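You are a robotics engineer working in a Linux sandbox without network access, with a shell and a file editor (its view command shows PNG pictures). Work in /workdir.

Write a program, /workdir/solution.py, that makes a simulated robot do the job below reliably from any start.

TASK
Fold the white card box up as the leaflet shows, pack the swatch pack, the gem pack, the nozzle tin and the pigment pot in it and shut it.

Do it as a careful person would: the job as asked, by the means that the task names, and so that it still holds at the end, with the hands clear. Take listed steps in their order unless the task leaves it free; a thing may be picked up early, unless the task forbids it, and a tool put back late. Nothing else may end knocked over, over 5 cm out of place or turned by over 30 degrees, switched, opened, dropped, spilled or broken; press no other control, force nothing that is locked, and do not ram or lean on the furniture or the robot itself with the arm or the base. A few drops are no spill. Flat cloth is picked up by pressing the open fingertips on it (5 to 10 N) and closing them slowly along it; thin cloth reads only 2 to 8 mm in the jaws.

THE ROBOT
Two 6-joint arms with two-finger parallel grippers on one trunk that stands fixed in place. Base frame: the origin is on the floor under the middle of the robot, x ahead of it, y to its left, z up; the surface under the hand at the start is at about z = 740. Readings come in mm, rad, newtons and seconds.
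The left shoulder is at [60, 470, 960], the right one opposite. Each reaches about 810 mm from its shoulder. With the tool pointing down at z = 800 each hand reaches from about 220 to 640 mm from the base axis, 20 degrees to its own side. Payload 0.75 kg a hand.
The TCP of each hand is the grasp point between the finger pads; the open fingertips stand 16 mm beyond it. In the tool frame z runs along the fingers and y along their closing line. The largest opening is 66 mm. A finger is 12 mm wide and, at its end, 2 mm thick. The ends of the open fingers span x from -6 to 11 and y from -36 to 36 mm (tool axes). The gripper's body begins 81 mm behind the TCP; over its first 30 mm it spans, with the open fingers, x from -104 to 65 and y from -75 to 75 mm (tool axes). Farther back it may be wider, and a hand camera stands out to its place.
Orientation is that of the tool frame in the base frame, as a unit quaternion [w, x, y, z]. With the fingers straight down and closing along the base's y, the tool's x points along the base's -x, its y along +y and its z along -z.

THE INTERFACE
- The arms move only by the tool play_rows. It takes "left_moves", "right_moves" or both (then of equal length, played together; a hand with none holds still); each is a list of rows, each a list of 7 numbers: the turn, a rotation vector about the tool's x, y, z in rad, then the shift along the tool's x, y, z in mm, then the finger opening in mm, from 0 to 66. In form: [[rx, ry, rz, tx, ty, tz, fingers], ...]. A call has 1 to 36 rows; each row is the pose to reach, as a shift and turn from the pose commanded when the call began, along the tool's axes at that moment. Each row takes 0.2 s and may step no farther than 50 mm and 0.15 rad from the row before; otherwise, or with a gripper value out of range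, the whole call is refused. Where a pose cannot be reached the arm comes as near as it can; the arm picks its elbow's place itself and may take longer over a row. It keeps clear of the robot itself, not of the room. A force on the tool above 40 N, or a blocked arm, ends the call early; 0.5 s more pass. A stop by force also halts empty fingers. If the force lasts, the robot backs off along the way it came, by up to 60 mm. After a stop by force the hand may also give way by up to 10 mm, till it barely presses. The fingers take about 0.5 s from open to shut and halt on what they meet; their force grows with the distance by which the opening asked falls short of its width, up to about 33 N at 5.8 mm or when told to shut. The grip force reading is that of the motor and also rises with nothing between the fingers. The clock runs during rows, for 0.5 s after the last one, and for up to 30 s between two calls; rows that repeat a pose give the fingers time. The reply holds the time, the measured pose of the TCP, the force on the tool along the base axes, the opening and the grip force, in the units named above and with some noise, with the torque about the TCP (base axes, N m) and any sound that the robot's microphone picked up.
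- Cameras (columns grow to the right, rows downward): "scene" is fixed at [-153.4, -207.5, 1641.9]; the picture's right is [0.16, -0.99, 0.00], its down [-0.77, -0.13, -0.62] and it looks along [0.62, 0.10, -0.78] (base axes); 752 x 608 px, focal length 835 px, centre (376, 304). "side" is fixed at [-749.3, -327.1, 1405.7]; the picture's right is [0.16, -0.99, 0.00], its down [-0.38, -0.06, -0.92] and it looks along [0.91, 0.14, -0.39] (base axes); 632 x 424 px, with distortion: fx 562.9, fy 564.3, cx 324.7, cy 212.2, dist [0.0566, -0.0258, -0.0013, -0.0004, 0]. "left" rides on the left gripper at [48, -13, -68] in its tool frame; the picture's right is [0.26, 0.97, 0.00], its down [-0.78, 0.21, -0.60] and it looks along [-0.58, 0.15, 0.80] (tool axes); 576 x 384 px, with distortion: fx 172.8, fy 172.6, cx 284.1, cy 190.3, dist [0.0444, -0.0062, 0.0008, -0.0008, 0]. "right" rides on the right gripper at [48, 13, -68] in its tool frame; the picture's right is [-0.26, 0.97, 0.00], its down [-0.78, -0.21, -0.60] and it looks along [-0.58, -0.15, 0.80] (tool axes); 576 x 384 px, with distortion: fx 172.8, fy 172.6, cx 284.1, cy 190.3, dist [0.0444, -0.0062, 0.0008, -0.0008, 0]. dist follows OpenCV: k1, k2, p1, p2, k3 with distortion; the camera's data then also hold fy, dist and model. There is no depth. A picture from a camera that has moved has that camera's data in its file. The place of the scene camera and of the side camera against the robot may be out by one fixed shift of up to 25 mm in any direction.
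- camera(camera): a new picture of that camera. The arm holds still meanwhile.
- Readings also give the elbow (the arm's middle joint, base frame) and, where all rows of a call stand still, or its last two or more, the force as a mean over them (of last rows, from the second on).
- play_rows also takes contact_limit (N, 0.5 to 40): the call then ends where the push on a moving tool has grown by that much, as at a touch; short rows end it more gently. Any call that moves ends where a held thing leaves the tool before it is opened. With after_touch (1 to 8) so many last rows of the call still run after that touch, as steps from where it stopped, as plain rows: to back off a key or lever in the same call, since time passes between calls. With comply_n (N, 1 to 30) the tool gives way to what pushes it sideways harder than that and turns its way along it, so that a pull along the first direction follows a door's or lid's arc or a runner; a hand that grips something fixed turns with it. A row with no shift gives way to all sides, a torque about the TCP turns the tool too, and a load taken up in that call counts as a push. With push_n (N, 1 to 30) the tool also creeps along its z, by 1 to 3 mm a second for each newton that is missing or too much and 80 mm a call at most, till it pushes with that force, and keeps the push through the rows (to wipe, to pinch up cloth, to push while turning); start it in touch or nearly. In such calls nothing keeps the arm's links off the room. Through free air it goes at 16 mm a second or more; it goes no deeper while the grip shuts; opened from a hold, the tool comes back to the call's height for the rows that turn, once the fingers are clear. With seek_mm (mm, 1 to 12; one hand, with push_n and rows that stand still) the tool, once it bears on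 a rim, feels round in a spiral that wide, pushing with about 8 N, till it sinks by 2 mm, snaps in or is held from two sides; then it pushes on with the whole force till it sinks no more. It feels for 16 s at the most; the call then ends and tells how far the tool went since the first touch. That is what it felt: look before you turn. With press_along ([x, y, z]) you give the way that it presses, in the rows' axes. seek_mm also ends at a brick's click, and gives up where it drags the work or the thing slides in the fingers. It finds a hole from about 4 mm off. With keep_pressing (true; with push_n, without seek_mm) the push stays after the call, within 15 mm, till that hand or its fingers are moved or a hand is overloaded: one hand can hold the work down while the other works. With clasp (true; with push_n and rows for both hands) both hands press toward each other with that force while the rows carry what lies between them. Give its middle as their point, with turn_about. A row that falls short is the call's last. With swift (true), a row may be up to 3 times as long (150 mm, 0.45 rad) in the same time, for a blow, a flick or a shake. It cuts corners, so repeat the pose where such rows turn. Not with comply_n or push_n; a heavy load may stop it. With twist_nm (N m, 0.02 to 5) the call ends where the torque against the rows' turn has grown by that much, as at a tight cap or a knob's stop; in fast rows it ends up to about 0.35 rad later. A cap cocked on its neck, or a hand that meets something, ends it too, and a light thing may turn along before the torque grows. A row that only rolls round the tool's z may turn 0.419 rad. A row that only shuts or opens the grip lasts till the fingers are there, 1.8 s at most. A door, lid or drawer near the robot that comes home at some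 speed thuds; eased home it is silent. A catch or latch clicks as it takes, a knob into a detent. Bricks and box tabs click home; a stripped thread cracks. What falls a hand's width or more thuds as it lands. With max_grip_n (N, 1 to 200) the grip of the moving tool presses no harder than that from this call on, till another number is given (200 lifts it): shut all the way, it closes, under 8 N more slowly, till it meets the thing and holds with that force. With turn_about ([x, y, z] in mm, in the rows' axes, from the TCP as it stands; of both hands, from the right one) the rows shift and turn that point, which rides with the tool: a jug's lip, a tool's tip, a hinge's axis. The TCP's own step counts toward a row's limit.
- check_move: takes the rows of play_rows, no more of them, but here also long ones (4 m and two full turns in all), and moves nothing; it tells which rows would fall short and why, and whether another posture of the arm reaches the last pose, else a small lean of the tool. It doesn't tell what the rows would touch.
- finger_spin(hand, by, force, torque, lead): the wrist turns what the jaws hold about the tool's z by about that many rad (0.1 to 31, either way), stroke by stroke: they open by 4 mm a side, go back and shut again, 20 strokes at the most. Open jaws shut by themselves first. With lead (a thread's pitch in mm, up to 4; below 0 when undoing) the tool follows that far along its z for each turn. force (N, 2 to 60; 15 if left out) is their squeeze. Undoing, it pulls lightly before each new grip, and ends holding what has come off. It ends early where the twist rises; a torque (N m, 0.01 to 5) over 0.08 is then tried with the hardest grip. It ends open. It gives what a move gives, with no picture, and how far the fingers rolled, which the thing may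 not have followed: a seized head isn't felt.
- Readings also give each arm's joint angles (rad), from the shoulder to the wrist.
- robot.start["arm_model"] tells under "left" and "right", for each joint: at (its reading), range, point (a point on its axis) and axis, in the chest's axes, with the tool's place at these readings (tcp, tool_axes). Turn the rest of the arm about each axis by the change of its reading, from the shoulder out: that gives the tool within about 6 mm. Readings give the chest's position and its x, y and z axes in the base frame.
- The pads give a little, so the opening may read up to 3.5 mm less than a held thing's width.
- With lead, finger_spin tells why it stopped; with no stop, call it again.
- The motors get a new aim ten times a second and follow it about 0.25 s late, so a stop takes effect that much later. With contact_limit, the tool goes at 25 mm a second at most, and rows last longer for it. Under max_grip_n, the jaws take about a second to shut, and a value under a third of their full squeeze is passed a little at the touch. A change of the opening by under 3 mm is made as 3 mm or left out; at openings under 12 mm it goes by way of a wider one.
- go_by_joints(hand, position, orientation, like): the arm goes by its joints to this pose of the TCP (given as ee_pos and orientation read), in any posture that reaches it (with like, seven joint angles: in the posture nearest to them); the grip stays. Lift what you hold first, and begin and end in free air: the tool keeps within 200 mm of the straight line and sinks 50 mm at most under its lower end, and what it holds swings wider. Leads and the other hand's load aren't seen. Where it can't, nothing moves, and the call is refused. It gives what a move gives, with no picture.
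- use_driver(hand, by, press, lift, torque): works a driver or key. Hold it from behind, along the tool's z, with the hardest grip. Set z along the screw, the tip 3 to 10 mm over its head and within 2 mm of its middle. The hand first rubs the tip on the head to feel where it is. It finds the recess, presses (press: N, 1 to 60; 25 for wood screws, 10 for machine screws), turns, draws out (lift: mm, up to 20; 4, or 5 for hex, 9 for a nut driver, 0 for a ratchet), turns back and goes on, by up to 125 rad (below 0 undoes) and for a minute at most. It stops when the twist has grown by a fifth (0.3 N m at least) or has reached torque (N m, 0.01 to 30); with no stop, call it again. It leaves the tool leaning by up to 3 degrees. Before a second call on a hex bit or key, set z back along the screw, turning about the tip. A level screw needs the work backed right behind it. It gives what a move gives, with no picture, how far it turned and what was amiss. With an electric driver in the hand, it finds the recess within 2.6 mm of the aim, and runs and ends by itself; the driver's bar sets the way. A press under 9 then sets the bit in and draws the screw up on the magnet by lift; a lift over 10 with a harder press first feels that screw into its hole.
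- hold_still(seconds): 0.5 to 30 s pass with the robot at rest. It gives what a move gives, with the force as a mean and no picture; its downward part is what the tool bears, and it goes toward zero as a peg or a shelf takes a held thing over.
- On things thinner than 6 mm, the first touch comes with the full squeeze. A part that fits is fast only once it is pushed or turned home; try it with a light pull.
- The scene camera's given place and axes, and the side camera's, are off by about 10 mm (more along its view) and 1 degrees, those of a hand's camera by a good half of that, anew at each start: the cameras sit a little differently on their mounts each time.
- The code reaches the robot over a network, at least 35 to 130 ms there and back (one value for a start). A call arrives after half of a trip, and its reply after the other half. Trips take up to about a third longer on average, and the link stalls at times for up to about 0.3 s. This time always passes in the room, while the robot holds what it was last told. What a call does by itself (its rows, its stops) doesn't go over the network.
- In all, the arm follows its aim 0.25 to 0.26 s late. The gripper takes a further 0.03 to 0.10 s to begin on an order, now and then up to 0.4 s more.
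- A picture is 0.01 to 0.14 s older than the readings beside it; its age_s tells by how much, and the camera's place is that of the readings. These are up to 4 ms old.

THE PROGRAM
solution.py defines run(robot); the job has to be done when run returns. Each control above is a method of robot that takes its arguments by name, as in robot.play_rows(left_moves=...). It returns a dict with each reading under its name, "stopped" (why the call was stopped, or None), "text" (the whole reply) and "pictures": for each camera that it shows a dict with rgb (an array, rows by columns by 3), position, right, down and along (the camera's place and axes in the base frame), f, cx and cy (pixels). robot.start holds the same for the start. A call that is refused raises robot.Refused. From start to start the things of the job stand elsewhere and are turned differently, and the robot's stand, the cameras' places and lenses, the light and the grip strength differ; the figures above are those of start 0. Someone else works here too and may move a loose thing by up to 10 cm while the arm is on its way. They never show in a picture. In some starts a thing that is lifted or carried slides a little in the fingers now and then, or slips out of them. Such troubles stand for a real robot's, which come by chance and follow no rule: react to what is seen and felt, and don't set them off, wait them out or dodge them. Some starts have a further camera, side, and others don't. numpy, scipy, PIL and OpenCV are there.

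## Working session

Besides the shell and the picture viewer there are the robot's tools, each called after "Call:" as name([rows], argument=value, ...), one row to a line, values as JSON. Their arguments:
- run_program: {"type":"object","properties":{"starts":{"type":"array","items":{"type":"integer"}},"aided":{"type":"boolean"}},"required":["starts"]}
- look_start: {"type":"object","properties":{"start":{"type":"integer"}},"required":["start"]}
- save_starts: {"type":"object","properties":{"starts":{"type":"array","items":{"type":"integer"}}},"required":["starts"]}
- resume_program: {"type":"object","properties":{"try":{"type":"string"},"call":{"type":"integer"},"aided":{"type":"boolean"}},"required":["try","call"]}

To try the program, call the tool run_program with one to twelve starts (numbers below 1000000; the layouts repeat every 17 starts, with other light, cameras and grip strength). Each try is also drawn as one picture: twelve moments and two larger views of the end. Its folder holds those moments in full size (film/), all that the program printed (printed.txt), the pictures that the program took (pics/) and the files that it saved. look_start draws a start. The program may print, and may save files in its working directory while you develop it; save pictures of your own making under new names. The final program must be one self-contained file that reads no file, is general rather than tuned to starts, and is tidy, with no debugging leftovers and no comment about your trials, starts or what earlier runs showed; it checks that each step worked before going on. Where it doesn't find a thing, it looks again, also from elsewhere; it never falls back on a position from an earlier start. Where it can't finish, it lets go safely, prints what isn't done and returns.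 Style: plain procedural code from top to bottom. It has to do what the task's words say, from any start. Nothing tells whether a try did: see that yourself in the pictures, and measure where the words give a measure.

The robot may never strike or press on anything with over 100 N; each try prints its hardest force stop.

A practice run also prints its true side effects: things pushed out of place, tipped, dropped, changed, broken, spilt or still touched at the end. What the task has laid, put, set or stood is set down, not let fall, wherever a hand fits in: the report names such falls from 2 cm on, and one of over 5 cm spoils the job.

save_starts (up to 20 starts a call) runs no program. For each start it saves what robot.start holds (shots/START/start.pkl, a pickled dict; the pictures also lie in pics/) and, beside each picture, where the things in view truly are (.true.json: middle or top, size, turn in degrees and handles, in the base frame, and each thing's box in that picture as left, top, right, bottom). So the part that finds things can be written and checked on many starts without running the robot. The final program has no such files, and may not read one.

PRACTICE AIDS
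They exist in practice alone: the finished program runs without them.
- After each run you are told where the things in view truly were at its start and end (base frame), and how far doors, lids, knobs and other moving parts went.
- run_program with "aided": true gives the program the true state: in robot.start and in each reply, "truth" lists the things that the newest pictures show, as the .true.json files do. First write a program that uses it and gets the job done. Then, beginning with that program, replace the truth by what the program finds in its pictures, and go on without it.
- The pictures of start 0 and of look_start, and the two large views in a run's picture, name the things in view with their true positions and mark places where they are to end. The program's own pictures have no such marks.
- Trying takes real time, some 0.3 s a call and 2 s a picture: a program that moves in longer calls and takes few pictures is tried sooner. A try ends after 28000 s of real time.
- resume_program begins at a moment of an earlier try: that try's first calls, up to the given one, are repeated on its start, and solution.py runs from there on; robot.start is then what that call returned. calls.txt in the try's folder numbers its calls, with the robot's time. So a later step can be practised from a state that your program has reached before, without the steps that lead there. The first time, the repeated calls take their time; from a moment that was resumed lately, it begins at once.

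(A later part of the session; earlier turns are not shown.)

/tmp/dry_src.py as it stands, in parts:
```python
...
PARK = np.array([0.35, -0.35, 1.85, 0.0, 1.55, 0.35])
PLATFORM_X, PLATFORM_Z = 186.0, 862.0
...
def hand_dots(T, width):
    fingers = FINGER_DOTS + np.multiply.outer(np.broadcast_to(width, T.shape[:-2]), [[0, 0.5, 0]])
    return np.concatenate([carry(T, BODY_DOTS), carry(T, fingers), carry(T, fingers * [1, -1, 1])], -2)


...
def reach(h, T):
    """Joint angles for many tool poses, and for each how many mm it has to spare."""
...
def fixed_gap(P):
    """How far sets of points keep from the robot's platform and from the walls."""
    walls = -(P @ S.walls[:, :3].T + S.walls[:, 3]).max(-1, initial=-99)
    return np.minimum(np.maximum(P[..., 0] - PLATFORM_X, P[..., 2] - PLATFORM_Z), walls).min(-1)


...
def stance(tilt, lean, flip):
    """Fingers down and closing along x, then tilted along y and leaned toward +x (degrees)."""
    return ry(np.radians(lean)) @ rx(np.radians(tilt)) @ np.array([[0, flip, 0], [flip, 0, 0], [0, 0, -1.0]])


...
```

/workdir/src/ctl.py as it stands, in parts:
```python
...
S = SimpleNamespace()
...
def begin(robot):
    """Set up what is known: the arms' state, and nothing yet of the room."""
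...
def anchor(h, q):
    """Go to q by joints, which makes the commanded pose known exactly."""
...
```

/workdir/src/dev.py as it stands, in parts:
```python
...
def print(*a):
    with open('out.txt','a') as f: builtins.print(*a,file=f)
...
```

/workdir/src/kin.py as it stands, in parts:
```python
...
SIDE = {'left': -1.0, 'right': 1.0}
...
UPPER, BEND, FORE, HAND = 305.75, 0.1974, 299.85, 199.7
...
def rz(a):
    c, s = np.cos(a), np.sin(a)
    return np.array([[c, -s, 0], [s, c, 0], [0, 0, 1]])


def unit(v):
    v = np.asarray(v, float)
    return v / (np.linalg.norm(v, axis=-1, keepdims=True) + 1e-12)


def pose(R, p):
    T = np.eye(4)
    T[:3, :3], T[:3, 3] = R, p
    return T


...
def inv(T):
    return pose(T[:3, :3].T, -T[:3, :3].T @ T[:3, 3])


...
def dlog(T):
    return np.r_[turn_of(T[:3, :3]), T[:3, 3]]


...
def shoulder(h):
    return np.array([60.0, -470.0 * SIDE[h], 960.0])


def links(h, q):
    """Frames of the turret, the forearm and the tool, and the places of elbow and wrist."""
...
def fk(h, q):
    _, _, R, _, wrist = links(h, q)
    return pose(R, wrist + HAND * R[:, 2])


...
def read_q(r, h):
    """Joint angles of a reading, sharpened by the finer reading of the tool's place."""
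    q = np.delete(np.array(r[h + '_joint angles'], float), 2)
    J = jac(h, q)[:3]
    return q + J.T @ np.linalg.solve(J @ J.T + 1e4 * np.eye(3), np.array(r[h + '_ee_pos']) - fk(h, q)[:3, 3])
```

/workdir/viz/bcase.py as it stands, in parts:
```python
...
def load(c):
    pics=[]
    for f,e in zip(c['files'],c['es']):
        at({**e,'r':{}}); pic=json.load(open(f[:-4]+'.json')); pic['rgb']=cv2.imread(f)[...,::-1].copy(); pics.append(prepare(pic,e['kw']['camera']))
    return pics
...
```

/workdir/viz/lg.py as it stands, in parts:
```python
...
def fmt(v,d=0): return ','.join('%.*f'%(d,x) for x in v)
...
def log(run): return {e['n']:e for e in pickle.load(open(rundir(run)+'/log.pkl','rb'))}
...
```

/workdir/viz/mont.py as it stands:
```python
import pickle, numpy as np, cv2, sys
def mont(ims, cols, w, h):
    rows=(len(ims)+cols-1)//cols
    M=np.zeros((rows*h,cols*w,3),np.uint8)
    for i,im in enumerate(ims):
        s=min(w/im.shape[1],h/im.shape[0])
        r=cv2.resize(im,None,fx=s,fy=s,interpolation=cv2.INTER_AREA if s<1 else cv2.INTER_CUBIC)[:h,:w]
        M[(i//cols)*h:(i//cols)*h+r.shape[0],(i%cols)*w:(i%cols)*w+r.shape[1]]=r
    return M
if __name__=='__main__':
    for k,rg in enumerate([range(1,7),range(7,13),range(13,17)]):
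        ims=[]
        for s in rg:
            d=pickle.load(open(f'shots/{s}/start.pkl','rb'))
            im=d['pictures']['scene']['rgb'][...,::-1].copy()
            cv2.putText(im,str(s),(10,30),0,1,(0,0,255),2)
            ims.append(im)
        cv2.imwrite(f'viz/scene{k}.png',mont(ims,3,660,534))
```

```bash
cd /workdir && cat src/kin.py src/ctl.py
```

```text
import re
from contextlib import suppress
import cv2
import numpy as np
from itertools import product
from types import SimpleNamespace
from scipy.ndimage import map_coordinates
from scipy.sparse.csgraph import dijkstra
from scipy.spatial import cKDTree
from scipy.spatial.transform import Rotation as Rot

# ---------------------------------------------------------------- geometry and arm model

SIDE = {'left': -1.0, 'right': 1.0}
OTHER = {'left': 'right', 'right': 'left'}
Q_LO = np.array([-3.054, -1.815, 0.035, -3.054, -1.832, -3.054])
Q_HI = np.array([3.054, 1.221, 3.106, 3.054, 2.199, 3.054])
UPPER, BEND, FORE, HAND = 305.75, 0.1974, 299.85, 199.7
TIP = np.array([3.6, 0.0, 16.0])
UP = np.array([0.0, 0.0, 1.0])


def rx(a):
    c, s = np.cos(a), np.sin(a)
    return np.array([[1, 0, 0], [0, c, -s], [0, s, c]])


def ry(a):
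    c, s = np.cos(a), np.sin(a)
    return np.array([[c, 0, s], [0, 1, 0], [-s, 0, c]])


def rz(a):
    c, s = np.cos(a), np.sin(a)
    return np.array([[c, -s, 0], [s, c, 0], [0, 0, 1]])


def unit(v):
    v = np.asarray(v, float)
    return v / (np.linalg.norm(v, axis=-1, keepdims=True) + 1e-12)


def pose(R, p):
    T = np.eye(4)
    T[:3, :3], T[:3, 3] = R, p
    return T


def shift(p):
    return pose(np.eye(3), p)


def inv(T):
    return pose(T[:3, :3].T, -T[:3, :3].T @ T[:3, 3])


def turn(v):
    return cv2.Rodrigues(np.array(v, float))[0]


def turn_of(R):
    return Rot.from_matrix(R).as_rotvec()


def dpose(x):
    return pose(turn(x[:3]), x[3:])


def dlog(T):
    return np.r_[turn_of(T[:3, :3]), T[:3, 3]]


def apply(T, p):
    return np.asarray(p, float) @ T[:3, :3].T + T[:3, 3]


def block_dots(lo, hi, step=30):
    """Points along the edges of a block."""
    axes = [np.linspace(a, b, int(np.ceil((b - a) / step)) + 1) for a, b in zip(lo, hi)]
    P = np.stack(np.meshgrid(*axes), -1).reshape(-1, 3)
    return P[((P == lo) | (P == hi)).sum(1) >= 2]


def shoulder(h):
    return np.array([60.0, -470.0 * SIDE[h], 960.0])


def links(h, q):
    """Frames of the turret, the forearm and the tool, and the places of elbow and wrist."""
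    s = SIDE[h]
    A = rz(s * q[0])
    F = A @ ry(q[1] + q[2])
    R = F @ rz(s * q[3]) @ ry(q[4]) @ rz(s * q[5])
    elbow = shoulder(h) + UPPER * (A @ ry(q[1] + BEND))[:, 2]
    return A, F, R, elbow, elbow + FORE * F[:, 2]


def fk(h, q):
    _, _, R, _, wrist = links(h, q)
    return pose(R, wrist + HAND * R[:, 2])


def ik(h, T, near=None):
    """Joint angles for a tool pose (wrist bent downward unless near says otherwise), or None."""
    s = SIDE[h]
    w = T[:3, 3] - HAND * T[:3, 2] - shoulder(h)
    c = (w @ w - UPPER ** 2 - FORE ** 2) / (2 * UPPER * FORE)
    if abs(c) > 1:
        return None
    e = np.arccos(c)
    a = np.arctan2(np.hypot(w[0], w[1]), w[2]) - np.arctan2(FORE * np.sin(e), UPPER + FORE * c)
    q = np.array([s * np.arctan2(w[1], w[0]), a - BEND, e + BEND])
    M = (rz(s * q[0]) @ ry(q[1] + q[2])).T @ T[:3, :3]
    both = [np.r_[q, s * np.arctan2(k * M[1, 2], k * M[0, 2]), k * np.arccos(np.clip(M[2, 2], -1, 1)),
                  s * np.arctan2(k * M[2, 1], -k * M[2, 0])] for k in (1, -1)]
    return both[0] if near is None else min(both, key=lambda t: np.abs(t - near).sum())


def jac(h, q):
    """Shift (rows 0-2) and turn (rows 3-5) of the tool for each joint."""
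    s = SIDE[h]
    A, F, R, elbow, wrist = links(h, q)
    axes = np.array([s * UP, A[:, 1], A[:, 1], s * F[:, 2], (F @ rz(s * q[3]))[:, 1], s * R[:, 2]])
    at = np.array([shoulder(h), shoulder(h), elbow, wrist, wrist, wrist])
    return np.r_[np.cross(axes, wrist + HAND * R[:, 2] - at).T, axes.T]


def gravity(h, q):
    """Torque of the arm's own weight about each joint, in N m."""
    _, _, R, elbow, wrist = links(h, q)
    axes = jac(h, q)[3:].T
    loads = [(0.8, 0.3 * shoulder(h) + 0.7 * elbow), (0.75, 0.4 * elbow + 0.6 * wrist), (0.8, wrist + R @ [-8, 0, 85])]
    joints = zip(axes, [shoulder(h), shoulder(h), elbow, wrist, wrist, wrist], [0, 0, 1, 2, 2, 2])
    return np.array([sum(9.81e-3 * m * ((c - o)[0] * a[1] - (c - o)[1] * a[0]) for m, c in loads[k:]) for a, o, k in joints])


def read_pose(r, h):
    w, x, y, z = r[h + '_orientation']
    return pose(Rot.from_quat([x, y, z, w]).as_matrix(), r[h + '_ee_pos'])


def read_q(r, h):
    """Joint angles of a reading, sharpened by the finer reading of the tool's place."""
    q = np.delete(np.array(r[h + '_joint angles'], float), 2)
    J = jac(h, q)[:3]
    return q + J.T @ np.linalg.solve(J @ J.T + 1e4 * np.eye(3), np.array(r[h + '_ee_pos']) - fk(h, q)[:3, 3])


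# ---------------------------------------------------------------- moving the arms

SAG = np.array([0, 3.5, 1.4, 17.0, 25.0, 0]) * 1e-3
BAND = np.array([3.5, 2.0, 4.0, 3.0, 3.5, 3.5]) * 1e-3
BAND_LOAD = np.array([0, 2.4, 1.3, 0, 0, 0]) * 1e-3
RUN_UP = np.array([8, 24, 12, 10, 10, 10]) * 1e-3
GIVE = np.array([4.0, 4.5, 2.5, 15.0, 10.0, 0]) * 1e-6
S = SimpleNamespace()


class Trouble(Exception):
    """A step that did not work."""


class Stuck(Exception):
    """A step that did not work however often it was tried."""


def begin(robot):
    """Set up what is known: the arms' state, and nothing yet of the room."""
    S.robot, S.reading, S.clicks, S.arm = robot, robot.start, 0, {}
    for h in SIDE:
        q = read_q(robot.start, h)
        S.arm[h] = SimpleNamespace(q=q, aim=q, cmd=read_pose(robot.start, h), way=np.zeros(6), bias=np.zeros(6), off=np.zeros(6),
                                   push=np.zeros(3), grip=66.0, mount=MOUNT[h], gain=np.float32(1), adrift=True)
    S.B, S.ang, S.fast, S.trusted = shift(740 * UP), dict(FLAT), set(), False
    S.items, S.former, S.packed, S.held = {}, {}, set(), None
    S.leaflet, S.walls, S.slack = np.zeros((0, 3)), np.zeros((0, 4)), 0.0


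def note(r):
    S.reading = r
    S.clicks += str(r.get('heard')).count('click')
    for h, a in S.arm.items():
        a.q = read_q(r, h)
    return r


def wait(seconds):
    note(S.robot.hold_still(seconds=seconds))


def where(h):
    """The true pose of a tool."""
    return fk(h, S.arm[h].q + S.arm[h].off)


def aimed(h):
    """The true pose that a tool was last sent to."""
    return fk(h, S.arm[h].aim + S.arm[h].off)


def joints_for(h, T, near=None):
    a = S.arm[h]
    q = ik(h, T, (a.aim if near is None else near) + a.off)
    if q is None or (q - a.off < Q_LO).any() or (q - a.off > Q_HI).any():
        raise Trouble('the %s hand cannot reach %s' % (h, np.round(T[:3, 3])))
    return q - a.off


def order(h, q, way):
    """The joint command that brings the soft, sticky arm to q when it comes from the given way."""
    g, push = gravity(h, q), jac(h, q)[:3].T @ S.arm[h].push
    return q - SAG * g + (BAND + BAND_LOAD * np.abs(g - push / 1000)) * way - S.arm[h].bias + GIVE * push


def anchor(h, q):
    """Go to q by joints, which makes the commanded pose known exactly."""
    a = S.arm[h]
    T = fk(h, order(h, q, np.zeros(6)))
    x, y, z, w = Rot.from_matrix(T[:3, :3]).as_quat()
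    note(S.robot.go_by_joints(hand=h, position=T[:3, 3].tolist(), orientation=[w, x, y, z], like=np.insert(q, 2, 0).tolist()))
    a.cmd, a.aim, a.way, a.adrift = T, q, np.zeros(6), False


def miss(h):
    """How far the fingertips are from where they were sent."""
    return apply(where(h), TIP) - apply(aimed(h), TIP)


def resync(h):
    """In free air: anchor a hand whose commanded pose has been reset."""
    if S.arm[h].adrift or np.linalg.norm(miss(h)) > 12:
        with suppress(S.robot.Refused):
            anchor(h, S.arm[h].aim)


def play(paths, grips=None, ramp=1, **options):
    """Play joint paths {hand: [q, ...]} together, with openings {hand: mm or [mm, ...]}."""
    plans = {}
    for h, path in paths.items():
        a = S.arm[h]
        grip = (grips or {}).get(h, a.grip)
        grip = list(grip) if np.ndim(grip) else [grip] * len(path)
        qs, plan = [a.aim] + list(path), []
        for i in range(1, len(qs)):
            ahead = qs[min(i + 1, len(qs) - 1)]
            a.way = np.clip(a.way + (qs[i] + ahead - 2 * qs[i - 1]) / 0.002, -1, 1)
            plan.append((fk(h, np.clip(order(h, qs[i], a.way), Q_LO, Q_HI)), float(grip[i - 1])))
        plans[h], a.aim, a.grip = plan, qs[-1], grip[-1]
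    count = max(len(p) for p in plans.values())
    steps = [{h: p[min(i, len(p) - 1)] for h, p in plans.items()} for i in range(count)]
    while steps:
        steps = short_rows(steps, ramp)
        part, steps, ramp = steps[:36], steps[36:], 1
        rows = {h + '_moves': [dlog(inv(S.arm[h].cmd) @ s[h][0]).tolist() + [s[h][1]] for s in part] for h in part[0]}
        r = note(S.robot.play_rows(**rows, **options))
        fault = r['stopped'] or next((k + ' ' + r[k] for k in r if 'out of reach' in k), None)
        for h in part[0]:
            S.arm[h].cmd = part[-1][h][0]
        if r['stopped']:
            kept = {h: (a.cmd, a.grip) for h, a in S.arm.items()}
            for h, a in S.arm.items():
                a.cmd, a.adrift = fk(h, a.q), True
            if 'held thing' in fault and not S.held:
                steps = [{**kept, **s} for s in part[int(re.search(r'row (\d+)', fault + ' row 36')[1]) - 1:] + steps] or [kept]
                continue
        if fault:
            for h in part[0]:
                a = S.arm[h]
                a.cmd = a.cmd if r['stopped'] else fk(h, order(h, a.q, a.way))
                a.aim, a.push, a.adrift = a.q, np.zeros(3), True
            raise Trouble(fault)


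def short_rows(steps, ramp):
    """Cut steps {hand: (pose, opening)} into rows that the robot takes, the first into `ramp` at least."""
    rows, last = [], {h: a.cmd for h, a in S.arm.items()}
    for step in steps:
        moves = {h: dlog(inv(last[h]) @ T) for h, (T, _) in step.items()}
        n = int(max(max(np.linalg.norm(d[:3]) / 0.14, np.linalg.norm(d[3:]) / 47) for d in moves.values())) + (1 if rows else ramp)
        rows += [{h: (last[h] @ dpose(d * (k + 1) / n), step[h][1]) for h, d in moves.items()} for k in range(n)]
        last = {h: T for h, (T, _) in step.items()}
    return rows


def move(h, poses, step=20.0, widths=None, **options):
    """Take the fingertips straight from pose to pose, `step` mm a row, with an opening for each pose."""
    poses = [poses] if np.ndim(poses) == 2 else poses
    path, grips, q, A, before = [], [], S.arm[h].aim, aimed(h), S.arm[h].grip
    for T, width in zip(poses, np.broadcast_to(before if widths is None else widths, len(poses))):
        a, b, w = apply(A, TIP), apply(T, TIP), turn_of(A[:3, :3].T @ T[:3, :3])
        n = int(max(np.linalg.norm(b - a) / step, np.linalg.norm(w) / min(0.12, step / 60))) + 1
        for f in np.arange(1, n + 1) / n:
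            R = A[:3, :3] @ turn(w * f)
            q = joints_for(h, pose(R, a + (b - a) * f - R @ TIP), q)
            path.append(q)
            grips.append(before + (width - before) * f)
        A, before = T, width
    play({h: path}, {h: grips}, **options)


def set_grip(h, width, force=200):
    play({h: [S.arm[h].aim]}, {h: width}, max_grip_n=force)


def lean(h, force):
    """Make a hand that is in touch push with about this force (base frame, N), without sliding."""
    S.arm[h].push = np.asarray(force, float)
    play({h: [S.arm[h].aim]})


def settle(h, tol=1.5, tries=3):
    """In free air: back off a little and come again, allowing for the miss, till the fingertips are where they were sent."""
    a = S.arm[h]
    for _ in range(tries):
        off = miss(h)
        if np.hypot(off[0], off[1]) < tol and abs(off[2]) < 3:
            return
        if np.linalg.norm(off) > 13:
            raise Trouble('something is in the way of the %s hand' % h)
        a.bias = a.bias + a.q - a.aim
        play({h: [a.aim - RUN_UP * np.where(a.way < 0, -1, 1)] * 2 + [a.aim] * 2})


def swing(goals, grips=None):
    """Move by joints to {hand: q}, or through {hand: [q, ...]}."""
    paths = {}
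    for h, stops in goals.items():
        S.arm[h].bias = np.zeros(6)
        stops, paths[h] = [S.arm[h].aim] + list(np.atleast_2d(stops)), []
        for p, q in zip(stops, stops[1:]):
            v = jac(h, (p + q) / 2) @ (q - p)
            n = int(max(np.linalg.norm(v[:3]) / 36, np.linalg.norm(v[3:]) / 0.125, np.abs(q - p).max() / 0.15)) + 1
            paths[h] += [p + (q - p) * (i + 1) / n for i in range(n)]
    play(paths, grips)
```

```bash
cd /workdir && cat src/job.py && ls runs | tail -30 && cat runs/096_start148/printed.txt && cut -c1-260 runs/096_start148/calls.txt | tail -50
```

```text
# ---------------------------------------------------------------- the job

def find_everything():
    for h in SIDE:
        anchor(h, PARK)
    for aside in (0.0, 0.12, -0.12):
        try:
            survey(aside)
            break
        except Trouble as trouble:
            print('Looking again:', trouble)
    else:
        raise Trouble('the cameras do not show the flat box')
    for name in ITEMS:
        if name not in S.items:
            seek_item(name)


def centre_blank():
    """Slide the blank between the arms and finish the calibration there."""
    def calibrate_here():
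        S.views = [v for v in S.views if v.place == 0]
        S.places = [S.places[0], place_of(S.B)]
        sight_in(4)
        S.pics = []
    places = standing_places()
    if not places:
        raise Trouble('there is no room to fold the box')
    slide(places[0], 12)
    persist(lambda: not S.pics, calibrate_here, None, 'the arms cannot be calibrated', 3)


def fold_sides():
    for name in SIDES:
        stand_up(name, 80, 155)


def fold_ears():
    for name in EARS:
        persist(lambda: S.ang[name] > 72, lambda: fold_ear(name), {name: (-30, 130), PANELS[name].parent: (50, 100)}, 'the %s does not stay in' % name)


def fold_front():
    shapes = [dict(zip(FRONT, a)) for a in ((0, 0, 12), (28, 3, 40), (48, 3, 22), (48, 4, 48), (52, 35, 62), (88, 55, 118))]
    S.clicks = 0
    for _ in range(6):
        persist(front_stands, raise_front, {}, 'the front wall does not stay up', 5, shapes[:4])
        for name in SIDES:
            persist(lambda: S.ang[name] > 77, lambda: lay_over(name, 93), {name: (50, 100)}, 'the %s does not stay up' % name, 5, [{}, {'front wall': 20}])
        if front_stands():
            attempt(lock_front)
            if S.clicks >= 2:
                S.ang.update({**dict(zip(FRONT, (89.5, 86, 93))), **dict.fromkeys(SIDES + EARS[:2], 89.0)})
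                S.fast = set(FRONT + SIDES + EARS[:2])
                return look()
            look(None, shapes[1:])
    raise Stuck('the front wall does not lock')


def fold_lid():
    for name in WINGS:
        stand_up(name, 85, 162)
    stand_up('lid flap', 56, 105)
    persist(lambda: S.ang['back wall'] + S.ang['lid'] > 14, raise_lid, {'back wall': (0, 60)}, 'the lid does not stay up')
    attempt(press_wall)


def pack_items():
    for name in ITEMS:
        persist(lambda: name in S.packed, lambda: pack(name), None, 'the %s is not in the box' % name, 6)


def shut_box():
    sprung = [{'back wall': a, 'lid': b, 'lid flap': S.ang['lid flap']} for a, b in ((25, 2), (45, 20), (55, 45), (72, 55), (86, 70))]
    for _ in range(6):
        tucked = S.ang['back wall'] + S.ang['lid'] > 164
        flush = attempt(press_lid if tucked else shut_lid) and tucked
        look(None, sprung + [SHUT], (25, 40))
        if flush and S.ang['back wall'] + S.ang['lid'] > 170:
            return
    raise Stuck('the lid does not stay shut')


STEPS = [('find the box and the items', find_everything), ('bring the box within reach', centre_blank), ('fold up the sides', fold_sides),
         ('fold in the ears', fold_ears), ('fold and lock the front wall', fold_front), ('fold the wings, the flap and the lid', fold_lid),
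         ('pack the four items', pack_items), ('shut the box', shut_box)]


def run(robot):
    begin(robot)
    for k, (_, step) in enumerate(STEPS):
        try:
            step()
        except (Stuck, Trouble, robot.Refused) as trouble:
            let_go()
            print('Stopped: %s. Not done: %s.' % (trouble, '; '.join(what for what, _ in STEPS[k:])))
            return
    for h in SIDE:
        park(h)
    print('The box is folded, packed and shut.')
092_start132
092_start133
092_start134
092_start135
093_start0
094_start136
094_start137
094_start138
094_start139
094_start140
094_start141
094_start142
094_start143
094_start144
094_start145
094_start146
094_start147
095_start139
096_start148
096_start149
096_start150
096_start151
096_start152
096_start153
096_start154
096_start155
096_start156
096_start157
096_start158
096_start159
Looking again: right hand out of reach, approached as far as the arm can row 26 (row 26: the arm would meet the robot's body; short by 1.0 mm and 0.14 rad)
Looking again: right hand out of reach, approached as far as the arm can row 24 (row 24: the arm would meet the robot's body; short by 2.0 mm and 0.157 rad)
Looking again: right hand out of reach, approached as far as the arm can row 31 (row 31: the arm would meet the robot's body; short by 2.0 mm and 0.122 rad)
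Stopped: the cameras do not show the flat box. Not done: find the box and the items; bring the box within reach; fold up the sides; fold in the ears; fold and lock the front wall; fold the wings, the flap and the lid; pack the four items; shut the box.
37 98.2 s play_rows
38 100.2 s play_rows
39 100.3 s camera
40 101.8 s play_rows
41 101.8 s camera
42 103.4 s play_rows
43 103.5 s camera
44 127.4 s play_rows
45 135.2 s play_rows
46 136.1 s play_rows
47 136.2 s camera
48 144.3 s play_rows
49 148.7 s play_rows
50 148.8 s camera
51 156.3 s play_rows
52 156.4 s camera
53 161.6 s play_rows
54 166.4 s play_rows
55 166.5 s camera
56 170.1 s play_rows
57 170.1 s camera
58 176.4 s play_rows
59 177.2 s go_by_joints
60 180.4 s play_rows
61 182.1 s play_rows
62 182.2 s camera
63 183.6 s play_rows
64 183.7 s camera
65 185.1 s play_rows
66 185.2 s camera
67 187.3 s play_rows
68 188.9 s play_rows
69 189.0 s camera
70 190.5 s play_rows
71 190.6 s camera
72 192.2 s play_rows
73 192.3 s camera
74 221.1 s play_rows
75 228.9 s play_rows
76 229.7 s play_rows
77 229.8 s camera
78 237.8 s play_rows
79 242.2 s play_rows
80 242.3 s camera
81 249.9 s play_rows
82 250.0 s camera
83 255.1 s play_rows
84 259.9 s play_rows
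85 260.0 s camera
86 267.0 s play_rows
```

```bash
cd /workdir && cat src/dev.py viz/lg.py viz/ed.py viz/dry.py; ls runs/092_start131 | head -20; grep -l "robot's body" runs/*/out.txt runs/*/printed.txt 2>/dev/null
```

```text
import pickle, os, time, traceback, builtins
def print(*a):
    with open('out.txt','a') as f: builtins.print(*a,file=f)
np.set_printoptions(precision=1, suppress=True, linewidth=200)
LOG=[]
SHORT={'right side':'S+','left side':'S-','right front ear':'F+','left front ear':'F-','right back ear':'B+','left back ear':'B-','front wall':'fw','wall top':'top','inner wall':'in','back wall':'bw','lid':'lid','right lid wing':'W+','left lid wing':'W-','lid flap':'flap'}
def fmt(v,d=0): return ','.join('%.*f'%(d,x) for x in v)
def pl(x): return fmt(np.array(x[:3])*[1,1,57.3])
class Spy:
    def __init__(s,robot,n=0): s.r=robot; s.start=robot.start; s.Refused=robot.Refused; s.n=n; s.truth={}; s.fresh={}; s.see(robot.start)
    def see(s,r):
        for t in r.get('truth') or []: k=t['name'].replace('white card box ',''); s.truth[k]=s.fresh[k]=t
    def __getattr__(s,k):
        def f(**kw):
            s.n+=1
            try: r=getattr(s.r,k)(**kw)
            except s.Refused as e: print('   ## refused',s.n,k,str(e)[:150]); raise
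            for a in r:
                if 'out of reach' in a or not any(w in a for w in ('left','right','chest','clock','stopped','text','pictures','truth','taken','head pan','stops so far')): print('   ##',s.n,a,str(r[a])[:90])
            if r.get('stopped') and ('held thing' not in r['stopped'] or S.held): print('   ##',s.n,r['stopped'][:90])
            if k=='camera': s.see(r)
            LOG.append(dict(n=s.n,call=k,kw=kw if k=='camera' else None,r={a:b for a,b in r.items() if a not in('pictures','text')},arm={h:dict(vars(a)) for h,a in S.arm.items()},B=S.B,ang=dict(S.ang),items=dict(S.items),fast=set(S.fast),packed=set(S.packed),ranges=getattr(S,'ranges',None),by=[x.name for x in traceback.extract_stack()[-6:-1]]))
            return r
        return f
def mark(name):
    wait(0.5); pickle.dump((S.robot.n,{k:v for k,v in vars(S).items() if k!='robot'}),open('state_%s.pkl'%name,'wb')); pickle.dump(LOG,open('log.pkl','wb'))
    open('state_%s.key'%name,'w').write('%.1f %s'%(S.reading['clock'],S.reading['left_ee_pos']))
    print('== %s call %d t %.0f'%(name,S.robot.n,S.reading['clock']))
def restore(robot,path):
    n,d=pickle.load(open(path,'rb')); vars(S).update(d); S.robot=Spy(robot,n)
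def box_err():
    b=S.robot.truth.get('white card box')
    if not b: return ''
    d=place_of(S.B)-[*b['centre'][:2],np.radians(b['yaw']-90),740]; d[2]=(d[2]+np.pi)%(2*np.pi)-np.pi
    return 'err '+fmt(d[:3]*[1,1,57.3])+(' TILT %d'%b['tilt'] if b['tilt']>1 else '')
def peek(tag='',cams=('scene',)):
    S.robot.fresh={}
    for c in cams: S.robot.camera(camera=c)
    t=S.robot.fresh; b=t.get('white card box')
    print('  [%d] %s:'%(S.robot.n,tag),b and fmt([*b['centre'],(b['yaw']-90)%360,b['tilt']]),' '.join('%s=%d'%(s,t[k]['now']) for k,s in SHORT.items() if k in t and abs(t[k]['now'])>1))
def ang(cam,*names):
    S.robot.fresh={}; S.robot.camera(camera=cam); t=S.robot.fresh; b=t.get('white card box')
    return ' '.join('%s=%.1f'%(s,t[k]['now']) for k,s in SHORT.items() if k in t and s in names)+(' box %d %d %d %d'%(*b['centre'],(b['yaw']-90)%360) if b else '')
def tell(h,tag=''):
    Bi=inv(S.B); a=apply(Bi@where(h),TIP); print('   ',S.robot.n,tag,h[0],fmt(a),'miss',fmt(a-apply(Bi@aimed(h),TIP),1),'F',fmt(Bi[:3,:3]@S.reading[h+'_wrist_force']),'w%.0f f%.0f'%(S.reading[h+'_grip_width'],S.reading[h+'_finger_force']))
def item_errs():
    t=S.robot.truth
    return ' '.join('%s %s'%(k[:3],fmt(T[:2,3]-t[k]['centre'][:2])+(':%d'%((np.degrees(place_of(T)[2])-t[k]['yaw']+90)%180-90) if 'pack' in k else '')) for k,T in S.items.items() if k in t)
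def hook(name,after=None,before=None):
    f=globals()[name]
    def g(*a,**k):
        if before: before(*a,**k)
        r=f(*a,**k)
        if after: after(r,*a,**k)
        return r
    globals()[name]=g
SHOWN={}
def after_look(pics,ranges=None,*a,**k):
    t=S.robot.fresh; out=[]
    for n,s in SHORT.items():
        v=t[n]['now'] if n in t else np.nan
        if n in (ranges or {}) or abs(S.ang[n]-v)>4 or abs(v-SHOWN.get(n,0))>3: out.append('%s=%.0f/%.0f'%(s,S.ang[n],v)); SHOWN[n]=v
    print('    look[%d] n%d %s %s %s'%(S.robot.n,len(pics),pl(place_of(S.B)),box_err(),' '.join(out)))
def before_look(ranges=None,*a,**k): S.robot.fresh={}; S.ranges=ranges or {}
hook('look',after_look,before_look)
def said(n): return lambda *a,**k: print('  [%d] %s %s'%(S.robot.n,n,' '.join(SHORT.get(x,str(x)) for x in a if isinstance(x,(str,int)))))
for n in 'nip_up lay_over fold_ear raise_front lock_front raise_lid shut_lid press_lid press_wall carry_item slide_leg seek_item overview'.split(): hook(n,None,said(n))
hook('keep_views',lambda r,fits: print('    views',' '.join('%s%d/%d'%(f.hand[0],f.agree,f.count) for f in fits),'| res',fmt(r,1),box_err(),'z%.1f'%S.B[2,3]))
hook('survey',lambda *a: print('    items',item_errs(),'| leaflet',fmt(S.leaflet[10]),'walls',len(S.walls)))
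hook('hover_over',lambda o,name,p: print('    hover',o.hand[0],item_errs().partition(name[:3])[2].split(' ')[1:2],'to',fmt(o.goal[:3,3])))
def steps(last=99):
    for k,(what,step) in list(enumerate(STEPS))[S.first:last]:
        step(); mark(str(k+1))
    if last>=len(STEPS):
        for h in SIDE: park(h)
def harness(robot,body,src=None):
    import glob
    if robot.start['clock']>0:
        d='/workdir/runs/%s/log.pkl'%src[0]; L=pickle.load(open(d,'rb')); i=[e['n'] for e in L].index(src[1])
        states=[(pickle.load(open(f,'rb')),f) for f in glob.glob(d[:-7]+'state_[0-9].pkl')]
        (n,st),f=max([s for s in states if s[0][0]<=src[1]],key=lambda s:s[0][0])
        S.former={}; vars(S).update(st); S.first=int(f[-5]); S.robot=Spy(robot,src[1])
        if n<src[1]:
            e,nx=L[i],L[min(i+1,len(L)-1)]
            assert e['call'] in('camera','hold_still')
            S.arm={h:SimpleNamespace(**a) for h,a in e['arm'].items()}
            S.B,S.ang,S.items,S.fast=nx['B'],dict(nx['ang']),dict(nx['items']),set(nx['fast']); S.packed=set(nx.get('packed',S.packed))
            note(next(x['r'] for x in L[i::-1] if 'left_ee_pos' in x['r']))
        for a in S.arm.values(): a.gain=getattr(a,'gain',np.float32(1))
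        pickle.dump((src[1],{k:v for k,v in vars(S).items() if k!='robot'}),open('state_%d.pkl'%S.first,'wb'))
        print('from',src,'step',S.first+1)
    else: begin(Spy(robot)); S.first=0
    try: body()
    except Exception as e:
        print('FAIL',repr(e)[:200],' < '.join('%s:%d'%(f.name,f.lineno) for f in traceback.extract_tb(e.__traceback__)[::-1] if f.name not in('g','f','<lambda>'))[:400]); mark('fail')
    pickle.dump(LOG,open('log.pkl','wb')); builtins.print(open('out.txt').read()[-60:])
def pick(robot,cases):
    def gap(src):
        e=[e for e in pickle.load(open('/workdir/runs/%s/log.pkl'%src[0],'rb')) if e['n']<=src[1] and 'clock' in e['r']][-1]
        return abs(e['r']['clock']-robot.start['clock'])
    src=min(cases,key=gap); harness(robot,cases[src],src)
import sys,pickle,glob,json,re
exec(''.join(open('/workdir/src/%s.py'%n).read() for n in 'kin ctl box vis see find plan look task fold job'.split()))
sys.path.insert(0,'/workdir/viz')
np.set_printoptions(precision=1,suppress=True,linewidth=200)
def fmt(v,d=0): return ','.join('%.*f'%(d,x) for x in v)
def rundir(run): return min(glob.glob('/workdir/runs/'+run+'*'),key=len)
def log(run): return {e['n']:e for e in pickle.load(open(rundir(run)+'/log.pkl','rb'))}
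def state(run,name): vars(S).update(pickle.load(open(rundir(run)+'/state_%s.pkl'%name,'rb'))[1])
def at(e):
    S.arm={h:SimpleNamespace(**{'gain':np.float32(1),**a}) for h,a in e['arm'].items()}; S.B,S.ang,S.items,S.fast=e['B'],dict(e['ang']),dict(e['items']),e['fast']; S.reading={**{h+'_grip_width':S.arm[h].grip for h in SIDE},**e['r']}
    for h,a in S.arm.items():
        if h+'_ee_pos' in e['r']: a.q=read_q(e['r'],h)
def trace(run,a,b,hands=None):
    L=log(run); last={}
    for n in range(a,b+1):
        if n not in L: print(n,"refused"); continue
        e=L[n]
        if e['call']=='camera': print(n,'camera',e['kw']['camera']); continue
        at(e); Bi=inv(S.B); s='%d %s'%(n,'<'.join(x for x in e['by'][::-1] if x not in('g','<lambda>','play'))[:22])
        for h in hands or SIDE:
            p=apply(Bi@where(h),TIP); w=e['r'].get(h+'_grip_width',0); F=Bi[:3,:3]@e['r'][h+'_wrist_force']
            if h not in last or np.abs(last[h]-np.r_[p,w]).max()>0.4 or hands: s+=' |%s %s miss %s F %s w%.1f/%.0f f%.0f'%(h[0],fmt(p),fmt(p-apply(Bi@aimed(h),TIP),1),fmt(F),w,S.arm[h].grip,e['r'][h+'_finger_force'])
            last[h]=np.r_[p,w]
        print(s,e['r'].get('heard') or '')
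def picture(run,n):
    L=log(run); cams=[k for k in sorted(L) if L[k]['call']=='camera']
    fs=sorted(glob.glob(rundir(run)+'/pics/*.png'),key=lambda f:int(re.search(r'(\d+)_\w+.png',f)[1]))[-len(cams):]
    f=fs[cams.index(n)]; at(L[n]); pic=json.load(open(f[:-4]+'.json')); pic['rgb']=cv2.imread(f)[...,::-1].copy()
    pic['cam']=h=L[n]['kw']['camera']; pic['q']=S.arm[h].q if h in SIDE else None; pic['width']=S.reading.get(h+'_grip_width')
    return prepare(pic)
def overlay(pic,B,angles,tag='',z=2):
    im=cv2.resize(pic['rgb'][...,::-1],None,fx=z,fy=z,interpolation=cv2.INTER_CUBIC); e=edges_seen(pic,camera_pose(pic),frames(B,angles),list(PANELS),2)
    for a,o,n,f in zip(e.at,e.off,e.n,e.found):
        p=(a-o*n)*z; cv2.circle(im,(int(p[0]),int(p[1])),1,(0,200,0) if f and abs(o)<1.3 else (0,0,255),-1)
    cv2.putText(im,tag,(4,20),0,.7,(0,0,255),2); return im
from mont import mont
if __name__=='__main__' and len(sys.argv)>3: trace(sys.argv[1],int(sys.argv[2]),int(sys.argv[3]),sys.argv[4:])
def sub(f,a,b,n=1):
    f='/workdir/src/%s.py'%f; s=open(f).read(); assert s.count(a)>=1,(f,a); open(f,'w').write(s.replace(a,b,n))
def fun(f,name,new):
    import re
    f='/workdir/src/%s.py'%f; s=open(f).read(); m=re.search(r'^def %s\(.*?(?=^\S|\Z)'%name,s,re.S|re.M); assert m,name
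    open(f,'w').write(s[:m.start()]+(new.strip('\n')+'\n'+'\n\n'*(m.end()<len(s)) if new else '')+s[m.end():])
# offline dry run with an ideal robot: checks planning only.  usage: dry.py [-v] layouts...
import sys,pickle,time,traceback,os,copy
os.environ['OMP_NUM_THREADS']=os.environ['OPENBLAS_NUM_THREADS']='1'
src=''.join(open('/workdir/src/%s.py'%n).read() for n in 'kin ctl box vis see find plan look task fold job'.split())
open('/tmp/dry_src.py','w').write(src); exec(compile(src,'/tmp/dry_src.py','exec'))
np.set_printoptions(precision=1,suppress=True,linewidth=200)
W=pickle.load(open('/workdir/viz/world.pkl','rb')); V='-v' in sys.argv
def fmt(v,d=0): return ','.join('%.*f'%(d,x) for x in v)
def pl(x): return fmt(x[:3]*[1,1,57.3])
OUT=[]
def say(s):
    OUT.append(s)
    if V: print(' ',s,flush=True)
class Refused(Exception): pass
class Fake:
    Refused=Refused
    def __init__(s,start): s.start=start; s.t=0; s.n=0; s.force=200
    def rep(s,**k):
        s.n+=1; s.t+=k.get('seconds',0); r={'stopped':None,'clock':s.t}
        for h,a in S.arm.items():
            q=np.delete(k['like'],2) if k.get('hand')==h else a.aim
            w=a.grip; tip=apply(fk(h,q),TIP)
            for name,T in S.items.items():
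                if w==0 and (S.held==name or np.linalg.norm(tip-T[:3,3])<26) and s.force==ITEM_GRIP: w=np.ptp(ITEMS[name][:,1])-1
            if w==0 and s.force==11: w=40
            r[h+'_joint angles']=np.insert(q,2,0); r[h+'_ee_pos']=fk(h,q)[:3,3]; r[h+'_grip_width']=w; r[h+'_wrist_force']=np.zeros(3); r[h+'_finger_force']=0
        if any(v[-1][6]==7.2 for n,v in k.items() if 'moves' in n): r['heard']='click, click'
        return r
    def play_rows(s,**k):
        s.force=k.get('max_grip_n',s.force); s.t+=.7+.2*max(len(v) for n,v in k.items() if 'moves' in n); return s.rep(**k)
    def __getattr__(s,k): return s.rep
def take(cam): S.robot.t+=2; return dict(cam=cam)
def fit_mount(*a): return None
def see_flat(*a): return SimpleNamespace(hand=a[0]['cam'],q=S.arm[a[0]['cam']].q,place=0)
def keep_views(fits): S.views+=fits; return np.zeros(len(S.views))
def check_box(h): pass
def find_item(name,pics,floor=0): return [S.items[name]]
def note_items(*a): pass
def support(pics,B,angles,names): return -sum(abs(angles[n]-S.ang[n]) for n in angles)
def see_box(pics,B,angles,ranges): return SimpleNamespace(B=B,angles=dict(angles),share=1,sd=np.zeros(3),agree=dict.fromkeys(PANELS,99),count=dict.fromkeys(PANELS,99))
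def survey(aside):
    w=copy.deepcopy(W[L]); S.pics=overview(aside); S.B,S.table,S.walls,S.leaflet,S.lens=w['B'],w['table'],w['walls'],w['leaflet'],w['lens']
    S.mounts={}; S.views=[]; S.places=[place_of(S.B)]; sight_in(3); S.items=w['items']
def wrap(name,text):
    f=globals()[name]
    def g(*a,**k):
        t=time.process_time()
        r=f(*a,**k); say(text(*a)+('[%.0fs]'%(time.process_time()-t) if time.process_time()-t>8 else '')); return r
    globals()[name]=g
ab=lambda n:''.join(w[0] for w in n.split())
wrap('slide_leg',lambda g:'slide>'+pl(place_of(S.B)))
wrap('carry_item',lambda n,g:'%s>%s'%(n[:3],'box' if S.items[n][2,3]>741 else fmt(S.items[n][:2,3])))
if V:
    for n in ('nip_up','lay_over','fold_ear'): wrap(n,lambda p,*a,n=n:n+' '+p)
    for n in ('raise_front','lock_front','raise_lid','shut_lid'): wrap(n,lambda n=n:n)
_route=route
def route(h,ends,width):
    stops,lack=_route(h,ends,width)
    if sys._getframe(1).f_code.co_name=='travel' and lack.max()>3: say('!travel(%s,%s)'%(sys._getframe(2).f_code.co_name,fmt(lack)))
    return stops,lack
_print=print
for L in [int(a) for a in sys.argv[1:] if a[0]!='-']:
    OUT.clear(); t0=time.time(); begin(Fake(pickle.load(open('/workdir/shots/2/start.pkl','rb'))))
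    try:
        for what,step in STEPS:
            say('|'+step.__name__[:9]); step()
    except Exception as e:
        say('FAIL '+(str(e) if isinstance(e,(Trouble,Stuck)) else repr(e)[:150]+' '+' < '.join('%s:%d'%(f.name,f.lineno) for f in traceback.extract_tb(e.__traceback__)[::-1] if 'dry_src' in f.filename)))
    print('L%d %s cpu %.0f sim %.0f calls %d:'%(L,pl(place_of(W[L]['B'])),time.time()-t0,S.robot.t,S.robot.n),'' if V else ' '.join(OUT),flush=True)
calls.txt
film
film.png
log.pkl
out.txt
pics
printed.txt
solution.py
state_1.key
state_1.pkl
state_2.key
state_2.pkl
state_3.key
state_3.pkl
state_4.key
state_4.pkl
state_5.key
state_5.pkl
state_6.key
state_6.pkl
runs/078_start46/out.txt
runs/092_start131/out.txt
runs/009_start13/printed.txt
runs/082_start112/printed.txt
runs/096_start148/printed.txt
runs/096_start154/printed.txt
```

```bash
cd /workdir && cat > /tmp/base.py <<'E'
import sys; sys.argv=sys.argv[:1]
exec(open('/workdir/viz/lg.py').read())
def meas(h,q,w):
    T=fk(h,q); P=hand_dots(T,w); s=shoulder(h); el=links(h,q)[3]
    d=P-s; col=np.hypot(d[:,0],d[:,1])
    sph=np.linalg.norm(d,axis=1)
    u=unit(el-s); t=np.clip(d@u,0,UPPER); up=np.linalg.norm(d-t[:,None]*u,axis=1)
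    low=d[:,2]<40
    return col[low].min() if low.any() else 999, sph.min(), up.min(), np.maximum(P[:,0]-PLATFORM_X,P[:,2]-PLATFORM_Z).min(), P[col.argmin()]
for run in ('078_start46','092_start131'):
    L=log(run)
    for n,e in L.items():
        for k in e['r']:
            if 'out of reach' in k and 'body' in str(e['r'][k]):
                h=k.split()[0]; q=read_q(e['r'],h); print(run,n,h,fmt(q,2),e['by'][-4:],meas(h,q,66), e['r'][k])
rows=[]
for d in sorted(glob.glob('/workdir/runs/09[0-2]*'))+sorted(glob.glob('/workdir/runs/08*')):
    try: L=pickle.load(open(d+'/log.pkl','rb'))
    except Exception: continue
    for e in L:
        if 'left_ee_pos' in e['r'] and e['call']=='play_rows':
            for h in SIDE:
                q=np.delete(np.array(e['r'][h+'_joint angles']),2)
                if np.hypot(*(np.array(e['r'][h+'_ee_pos'])-shoulder(h))[:2])<300:
                    rows.append((meas(h,q,66)[:4],d[-12:],e['n'],h,q,[b for b in e['by'] if b not in('g','play','swing','<lambda>')][-3:]))
print(len(rows))
for i in (0,2):
    print('by',i); seen=set()
    for r in sorted(rows,key=lambda r:r[0][i]):
        if (r[1],r[3],round(r[0][i])) in seen: continue
        seen.add((r[1],r[3],round(r[0][i]))); print(fmt(r[0]),r[1:4],fmt(r[4],2),r[5])
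        if len(seen)>24: break
E
python3 /tmp/base.py; cat runs/082_start112/printed.txt runs/096_start154/printed.txt | cut -c1-250
```

```text
078_start46 28 right 1.06,-0.62,2.64,-0.16,1.29,0.80 ['sight_in', 'travel', 'swing', 'play'] (np.float64(55.3690159418783), np.float64(57.36943063099395), np.float64(57.36943063099395), np.float64(45.52282828125783), array([  86. , -421.1,  975. ])) row 25 (row 25: the arm would meet the robot's body; short by 1.0 mm and 0.07 rad)
092_start131 28 right 1.06,-0.62,2.64,-0.16,1.29,0.81 ['sight_in', 'travel', 'swing', 'play'] (np.float64(55.73429320193708), np.float64(57.6449063758291), np.float64(57.6449063758291), np.float64(44.870643280046465), array([  86.2, -420.8,  974.7])) row 25 (row 25: the arm would meet the robot's body; short by 1.0 mm and 0.07 rad)
13737
by 0
16,18,18,43 ('092_start129', 31, 'right') 2.35,-0.46,2.69,-0.78,1.32,-1.96 ['survey', 'sight_in', 'travel']
30,41,32,35 ('091_start120', 27, 'right') 2.21,-0.44,2.68,-0.82,1.17,-2.57 ['survey', 'sight_in', 'travel']
56,58,58,45 ('092_start131', 28, 'right') 1.06,-0.62,2.63,-0.16,1.29,0.81 ['survey', 'sight_in', 'travel']
88,91,89,62 ('092_start129', 25, 'right') -0.38,-0.48,2.67,0.83,1.32,-2.65 ['survey', 'sight_in', 'travel']
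91,106,106,4 ('091_start113', 779, 'left') 0.57,0.24,2.50,0.00,0.59,-2.86 ['let_go', 'lift_off', 'move']
92,109,109,-0 ('091_start113', 778, 'left') 0.57,0.27,2.50,0.01,0.56,-2.86 ['attempt', 'let_go', 'set_grip']
93,110,110,1 ('091_start113', 777, 'left') 0.57,0.27,2.49,0.01,0.56,-2.86 ['pack', 'carry_item', 'set_grip']
94,110,110,2 ('091_start113', 776, 'left') 0.57,0.26,2.49,0.01,0.56,-2.86 ['pack', 'carry_item', 'move']
95,97,97,48 ('092_start129', 30, 'right') 2.01,-0.42,2.59,-0.60,1.22,-0.53 ['survey', 'sight_in', 'travel']
95,95,94,29 ('091_start113', 774, 'left') 0.57,-0.04,2.44,-0.04,0.92,-2.80 ['hover_over', 'travel']
95,96,95,33 ('092_start130', 692, 'left') 0.55,-0.05,2.46,-0.02,0.90,-2.75 ['hover_over', 'travel']
96,96,95,30 ('091_start113', 787, 'left') 0.57,-0.04,2.44,-0.03,0.92,-2.81 ['hover_over', 'travel']
109,113,113,73 ('092_start131', 56, 'right') 0.97,-0.60,2.52,-0.18,1.07,-1.23 ['survey', 'sight_in', 'travel']
127,127,121,40 ('091_start113', 772, 'left') 0.45,0.03,2.39,0.12,1.03,-2.67 ['hover_over', 'travel']
128,140,139,0 ('091_start113', 797, 'left') 0.78,0.28,2.43,0.06,0.60,-2.68 ['carry_item', 'lift_off', 'move']
128,127,117,41 ('091_start114', 26, 'right') 0.31,-0.27,2.49,0.35,0.97,-2.76 ['survey', 'sight_in', 'travel']
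129,143,142,-5 ('091_start113', 795, 'left') 0.79,0.30,2.43,0.06,0.57,-2.68 ['pack', 'carry_item', 'move']
130,137,134,4 ('091_start113', 792, 'left') 0.78,0.21,2.42,0.04,0.67,-2.66 ['carry_item', 'arrive', 'move']
131,131,127,16 ('091_start113', 789, 'left') 0.78,0.01,2.38,0.01,0.91,-2.62 ['hover_over', 'travel']
145,146,146,49 ('091_start123', 29, 'right') 1.38,-0.41,2.56,-0.62,0.80,-1.22 ['survey', 'sight_in', 'travel']
146,146,146,37 ('091_start120', 29, 'right') 1.63,-0.40,2.58,-0.63,0.83,1.10 ['survey', 'sight_in', 'travel']
146,149,133,22 ('091_start119', 29, 'right') 1.49,-0.25,2.71,-1.30,0.73,2.05 ['survey', 'sight_in', 'travel']
153,154,138,23 ('092_start125', 30, 'right') 1.41,-0.23,2.69,-1.32,0.71,2.12 ['survey', 'sight_in', 'travel']
153,154,154,36 ('091_start120', 30, 'right') 1.44,-0.38,2.55,-0.56,0.72,2.35 ['survey', 'sight_in', 'travel']
154,157,157,39 ('091_start121', 739, 'left') 0.36,-0.12,2.51,-0.03,0.78,0.31 ['hover_over', 'travel']
by 2
16,18,18,43 ('092_start129', 31, 'right') 2.35,-0.46,2.69,-0.78,1.32,-1.96 ['survey', 'sight_in', 'travel']
30,41,32,35 ('091_start120', 27, 'right') 2.21,-0.44,2.68,-0.82,1.17,-2.57 ['survey', 'sight_in', 'travel']
56,58,58,45 ('092_start131', 28, 'right') 1.06,-0.62,2.63,-0.16,1.29,0.81 ['survey', 'sight_in', 'travel']
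88,91,89,62 ('092_start129', 25, 'right') -0.38,-0.48,2.67,0.83,1.32,-2.65 ['survey', 'sight_in', 'travel']
94,95,92,29 ('091_start113', 780, 'left') 0.57,-0.08,2.43,-0.04,0.98,-2.81 ['let_go', 'lift_off', 'move']
95,95,94,29 ('091_start113', 774, 'left') 0.57,-0.04,2.44,-0.04,0.92,-2.80 ['hover_over', 'travel']
96,96,95,30 ('091_start113', 787, 'left') 0.57,-0.04,2.44,-0.03,0.92,-2.81 ['hover_over', 'travel']
95,96,95,33 ('092_start130', 692, 'left') 0.55,-0.05,2.46,-0.02,0.90,-2.75 ['hover_over', 'travel']
95,97,97,48 ('092_start129', 30, 'right') 2.01,-0.42,2.59,-0.60,1.22,-0.53 ['survey', 'sight_in', 'travel']
94,104,102,21 ('091_start113', 775, 'left') 0.57,0.17,2.49,-0.01,0.66,-2.85 ['carry_item', 'arrive', 'move']
91,106,106,4 ('091_start113', 779, 'left') 0.57,0.24,2.50,0.00,0.59,-2.86 ['let_go', 'lift_off', 'move']
92,109,109,-0 ('091_start113', 778, 'left') 0.57,0.27,2.50,0.01,0.56,-2.86 ['attempt', 'let_go', 'set_grip']
94,110,110,2 ('091_start113', 776, 'left') 0.57,0.26,2.49,0.01,0.56,-2.86 ['pack', 'carry_item', 'move']
109,113,113,73 ('092_start131', 56, 'right') 0.97,-0.60,2.52,-0.18,1.07,-1.23 ['survey', 'sight_in', 'travel']
128,127,117,41 ('091_start114', 26, 'right') 0.31,-0.27,2.49,0.35,0.97,-2.76 ['survey', 'sight_in', 'travel']
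127,127,121,40 ('091_start113', 772, 'left') 0.45,0.03,2.39,0.12,1.03,-2.67 ['hover_over', 'travel']
211,131,123,67 ('092_start129', 28, 'right') 1.18,-0.32,2.35,-0.18,0.94,2.88 ['survey', 'sight_in', 'travel']
130,130,127,16 ('091_start113', 791, 'left') 0.78,0.01,2.38,0.01,0.91,-2.62 ['hover_over', 'travel']
131,133,128,12 ('091_start113', 798, 'left') 0.78,0.06,2.39,0.01,0.85,-2.62 ['carry_item', 'lift_off', 'move']
198,138,130,66 ('092_start129', 27, 'right') 1.14,-0.33,2.35,-0.15,0.96,2.73 ['survey', 'sight_in', 'travel']
146,149,133,22 ('091_start119', 29, 'right') 1.49,-0.25,2.71,-1.30,0.73,2.05 ['survey', 'sight_in', 'travel']
130,137,134,4 ('091_start113', 792, 'left') 0.78,0.21,2.42,0.04,0.67,-2.66 ['carry_item', 'arrive', 'move']
130,138,135,3 ('091_start113', 794, 'left') 0.79,0.21,2.42,0.04,0.67,-2.66 ['carry_item', 'arrive', 'settle']
999,235,136,174 ('091_start114', 30, 'right') 1.76,-0.15,1.86,-0.35,1.83,2.88 ['survey', 'sight_in', 'travel']
131,139,136,2 ('091_start113', 793, 'left') 0.79,0.22,2.41,0.04,0.67,-2.67 ['carry_item', 'arrive', 'settle']
Looking again: right hand out of reach, approached as far as the arm can row 12 (row 12: the arm would meet the robot's body; short by 5.0 mm and 0.087 rad)
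Trying again: the box is not where it was
Trying again: stopped in row 9 (right hand): the force on the tool passed its limit at 40 N (the readings are from after the stop); the commanded pose is now the measured one
Trying again: stopped in row 5 (right hand): the force on the tool passed its limit at 40 N (the readings are from after the stop); the commanded pose is now the measured one
Stopped: the box is not to be seen. Not done: fold and lock the front wall; fold the wings, the flap and the lid; pack the four items; shut the box.
Looking again: right hand out of reach, approached as far as the arm can row 11 (row 11: the arm would meet the robot's body; short by 7.0 mm and 0.105 rad)
Looking again: right hand out of reach, approached as far as the arm can row 9 (row 9: the arm would meet the robot's body; short by 5.0 mm and 0.07 rad)
Trying again: the jaws have lost the edge of the right lid wing
The box is folded, packed and shut.
```

```bash
cd /workdir && cat mk.sh && cat src/expA.py && cp src/expB.py /tmp/expB_old.py && cat > src/expB.py <<'E'
def run(robot):
    begin(robot); rng=np.random.default_rng(1); out=[]
    for h in SIDE: anchor(h,PARK)
    for h in SIDE:
        n=0
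        while n<(150 if h=='left' else 450):
            a,r,z=rng.uniform(-0.6,2.6)*SIDE[h],rng.uniform(90,330),rng.uniform(860,1120)
            R=rz(rng.uniform(0,6.28))@stance(rng.uniform(0,45),0,1)@rz(rng.uniform(0,6.28))
            T=pose(R,np.r_[shoulder(h)[:2]+r*np.array([np.cos(a),np.sin(a)]),z])
            q,room=reach(h,T); P=hand_dots(T,66)
            d=P-shoulder(h)
            if room<=0 or fixed_gap(P)<5 or np.linalg.norm(d,axis=1).min()>190: continue
            n+=1
            try: r=robot.check_move(**{h+'_moves':[dlog(inv(S.arm[h].cmd)@T).tolist()+[66]]}); t=r['text']
            except robot.Refused as e: t='REFUSED '+str(e)
            out.append((h,T,q,t))
    pickle.dump(out,open('probe.pkl','wb'))
E
./mk.sh src/expB.py
```

```text
#!/bin/bash
cd /workdir; cat src/{kin,ctl,box,vis,see,find,plan,look,task,fold,job}.py ${1:+src/dev.py} $1 > solution.py; python3 -m py_compile solution.py
def run(robot): harness(robot,steps)
```

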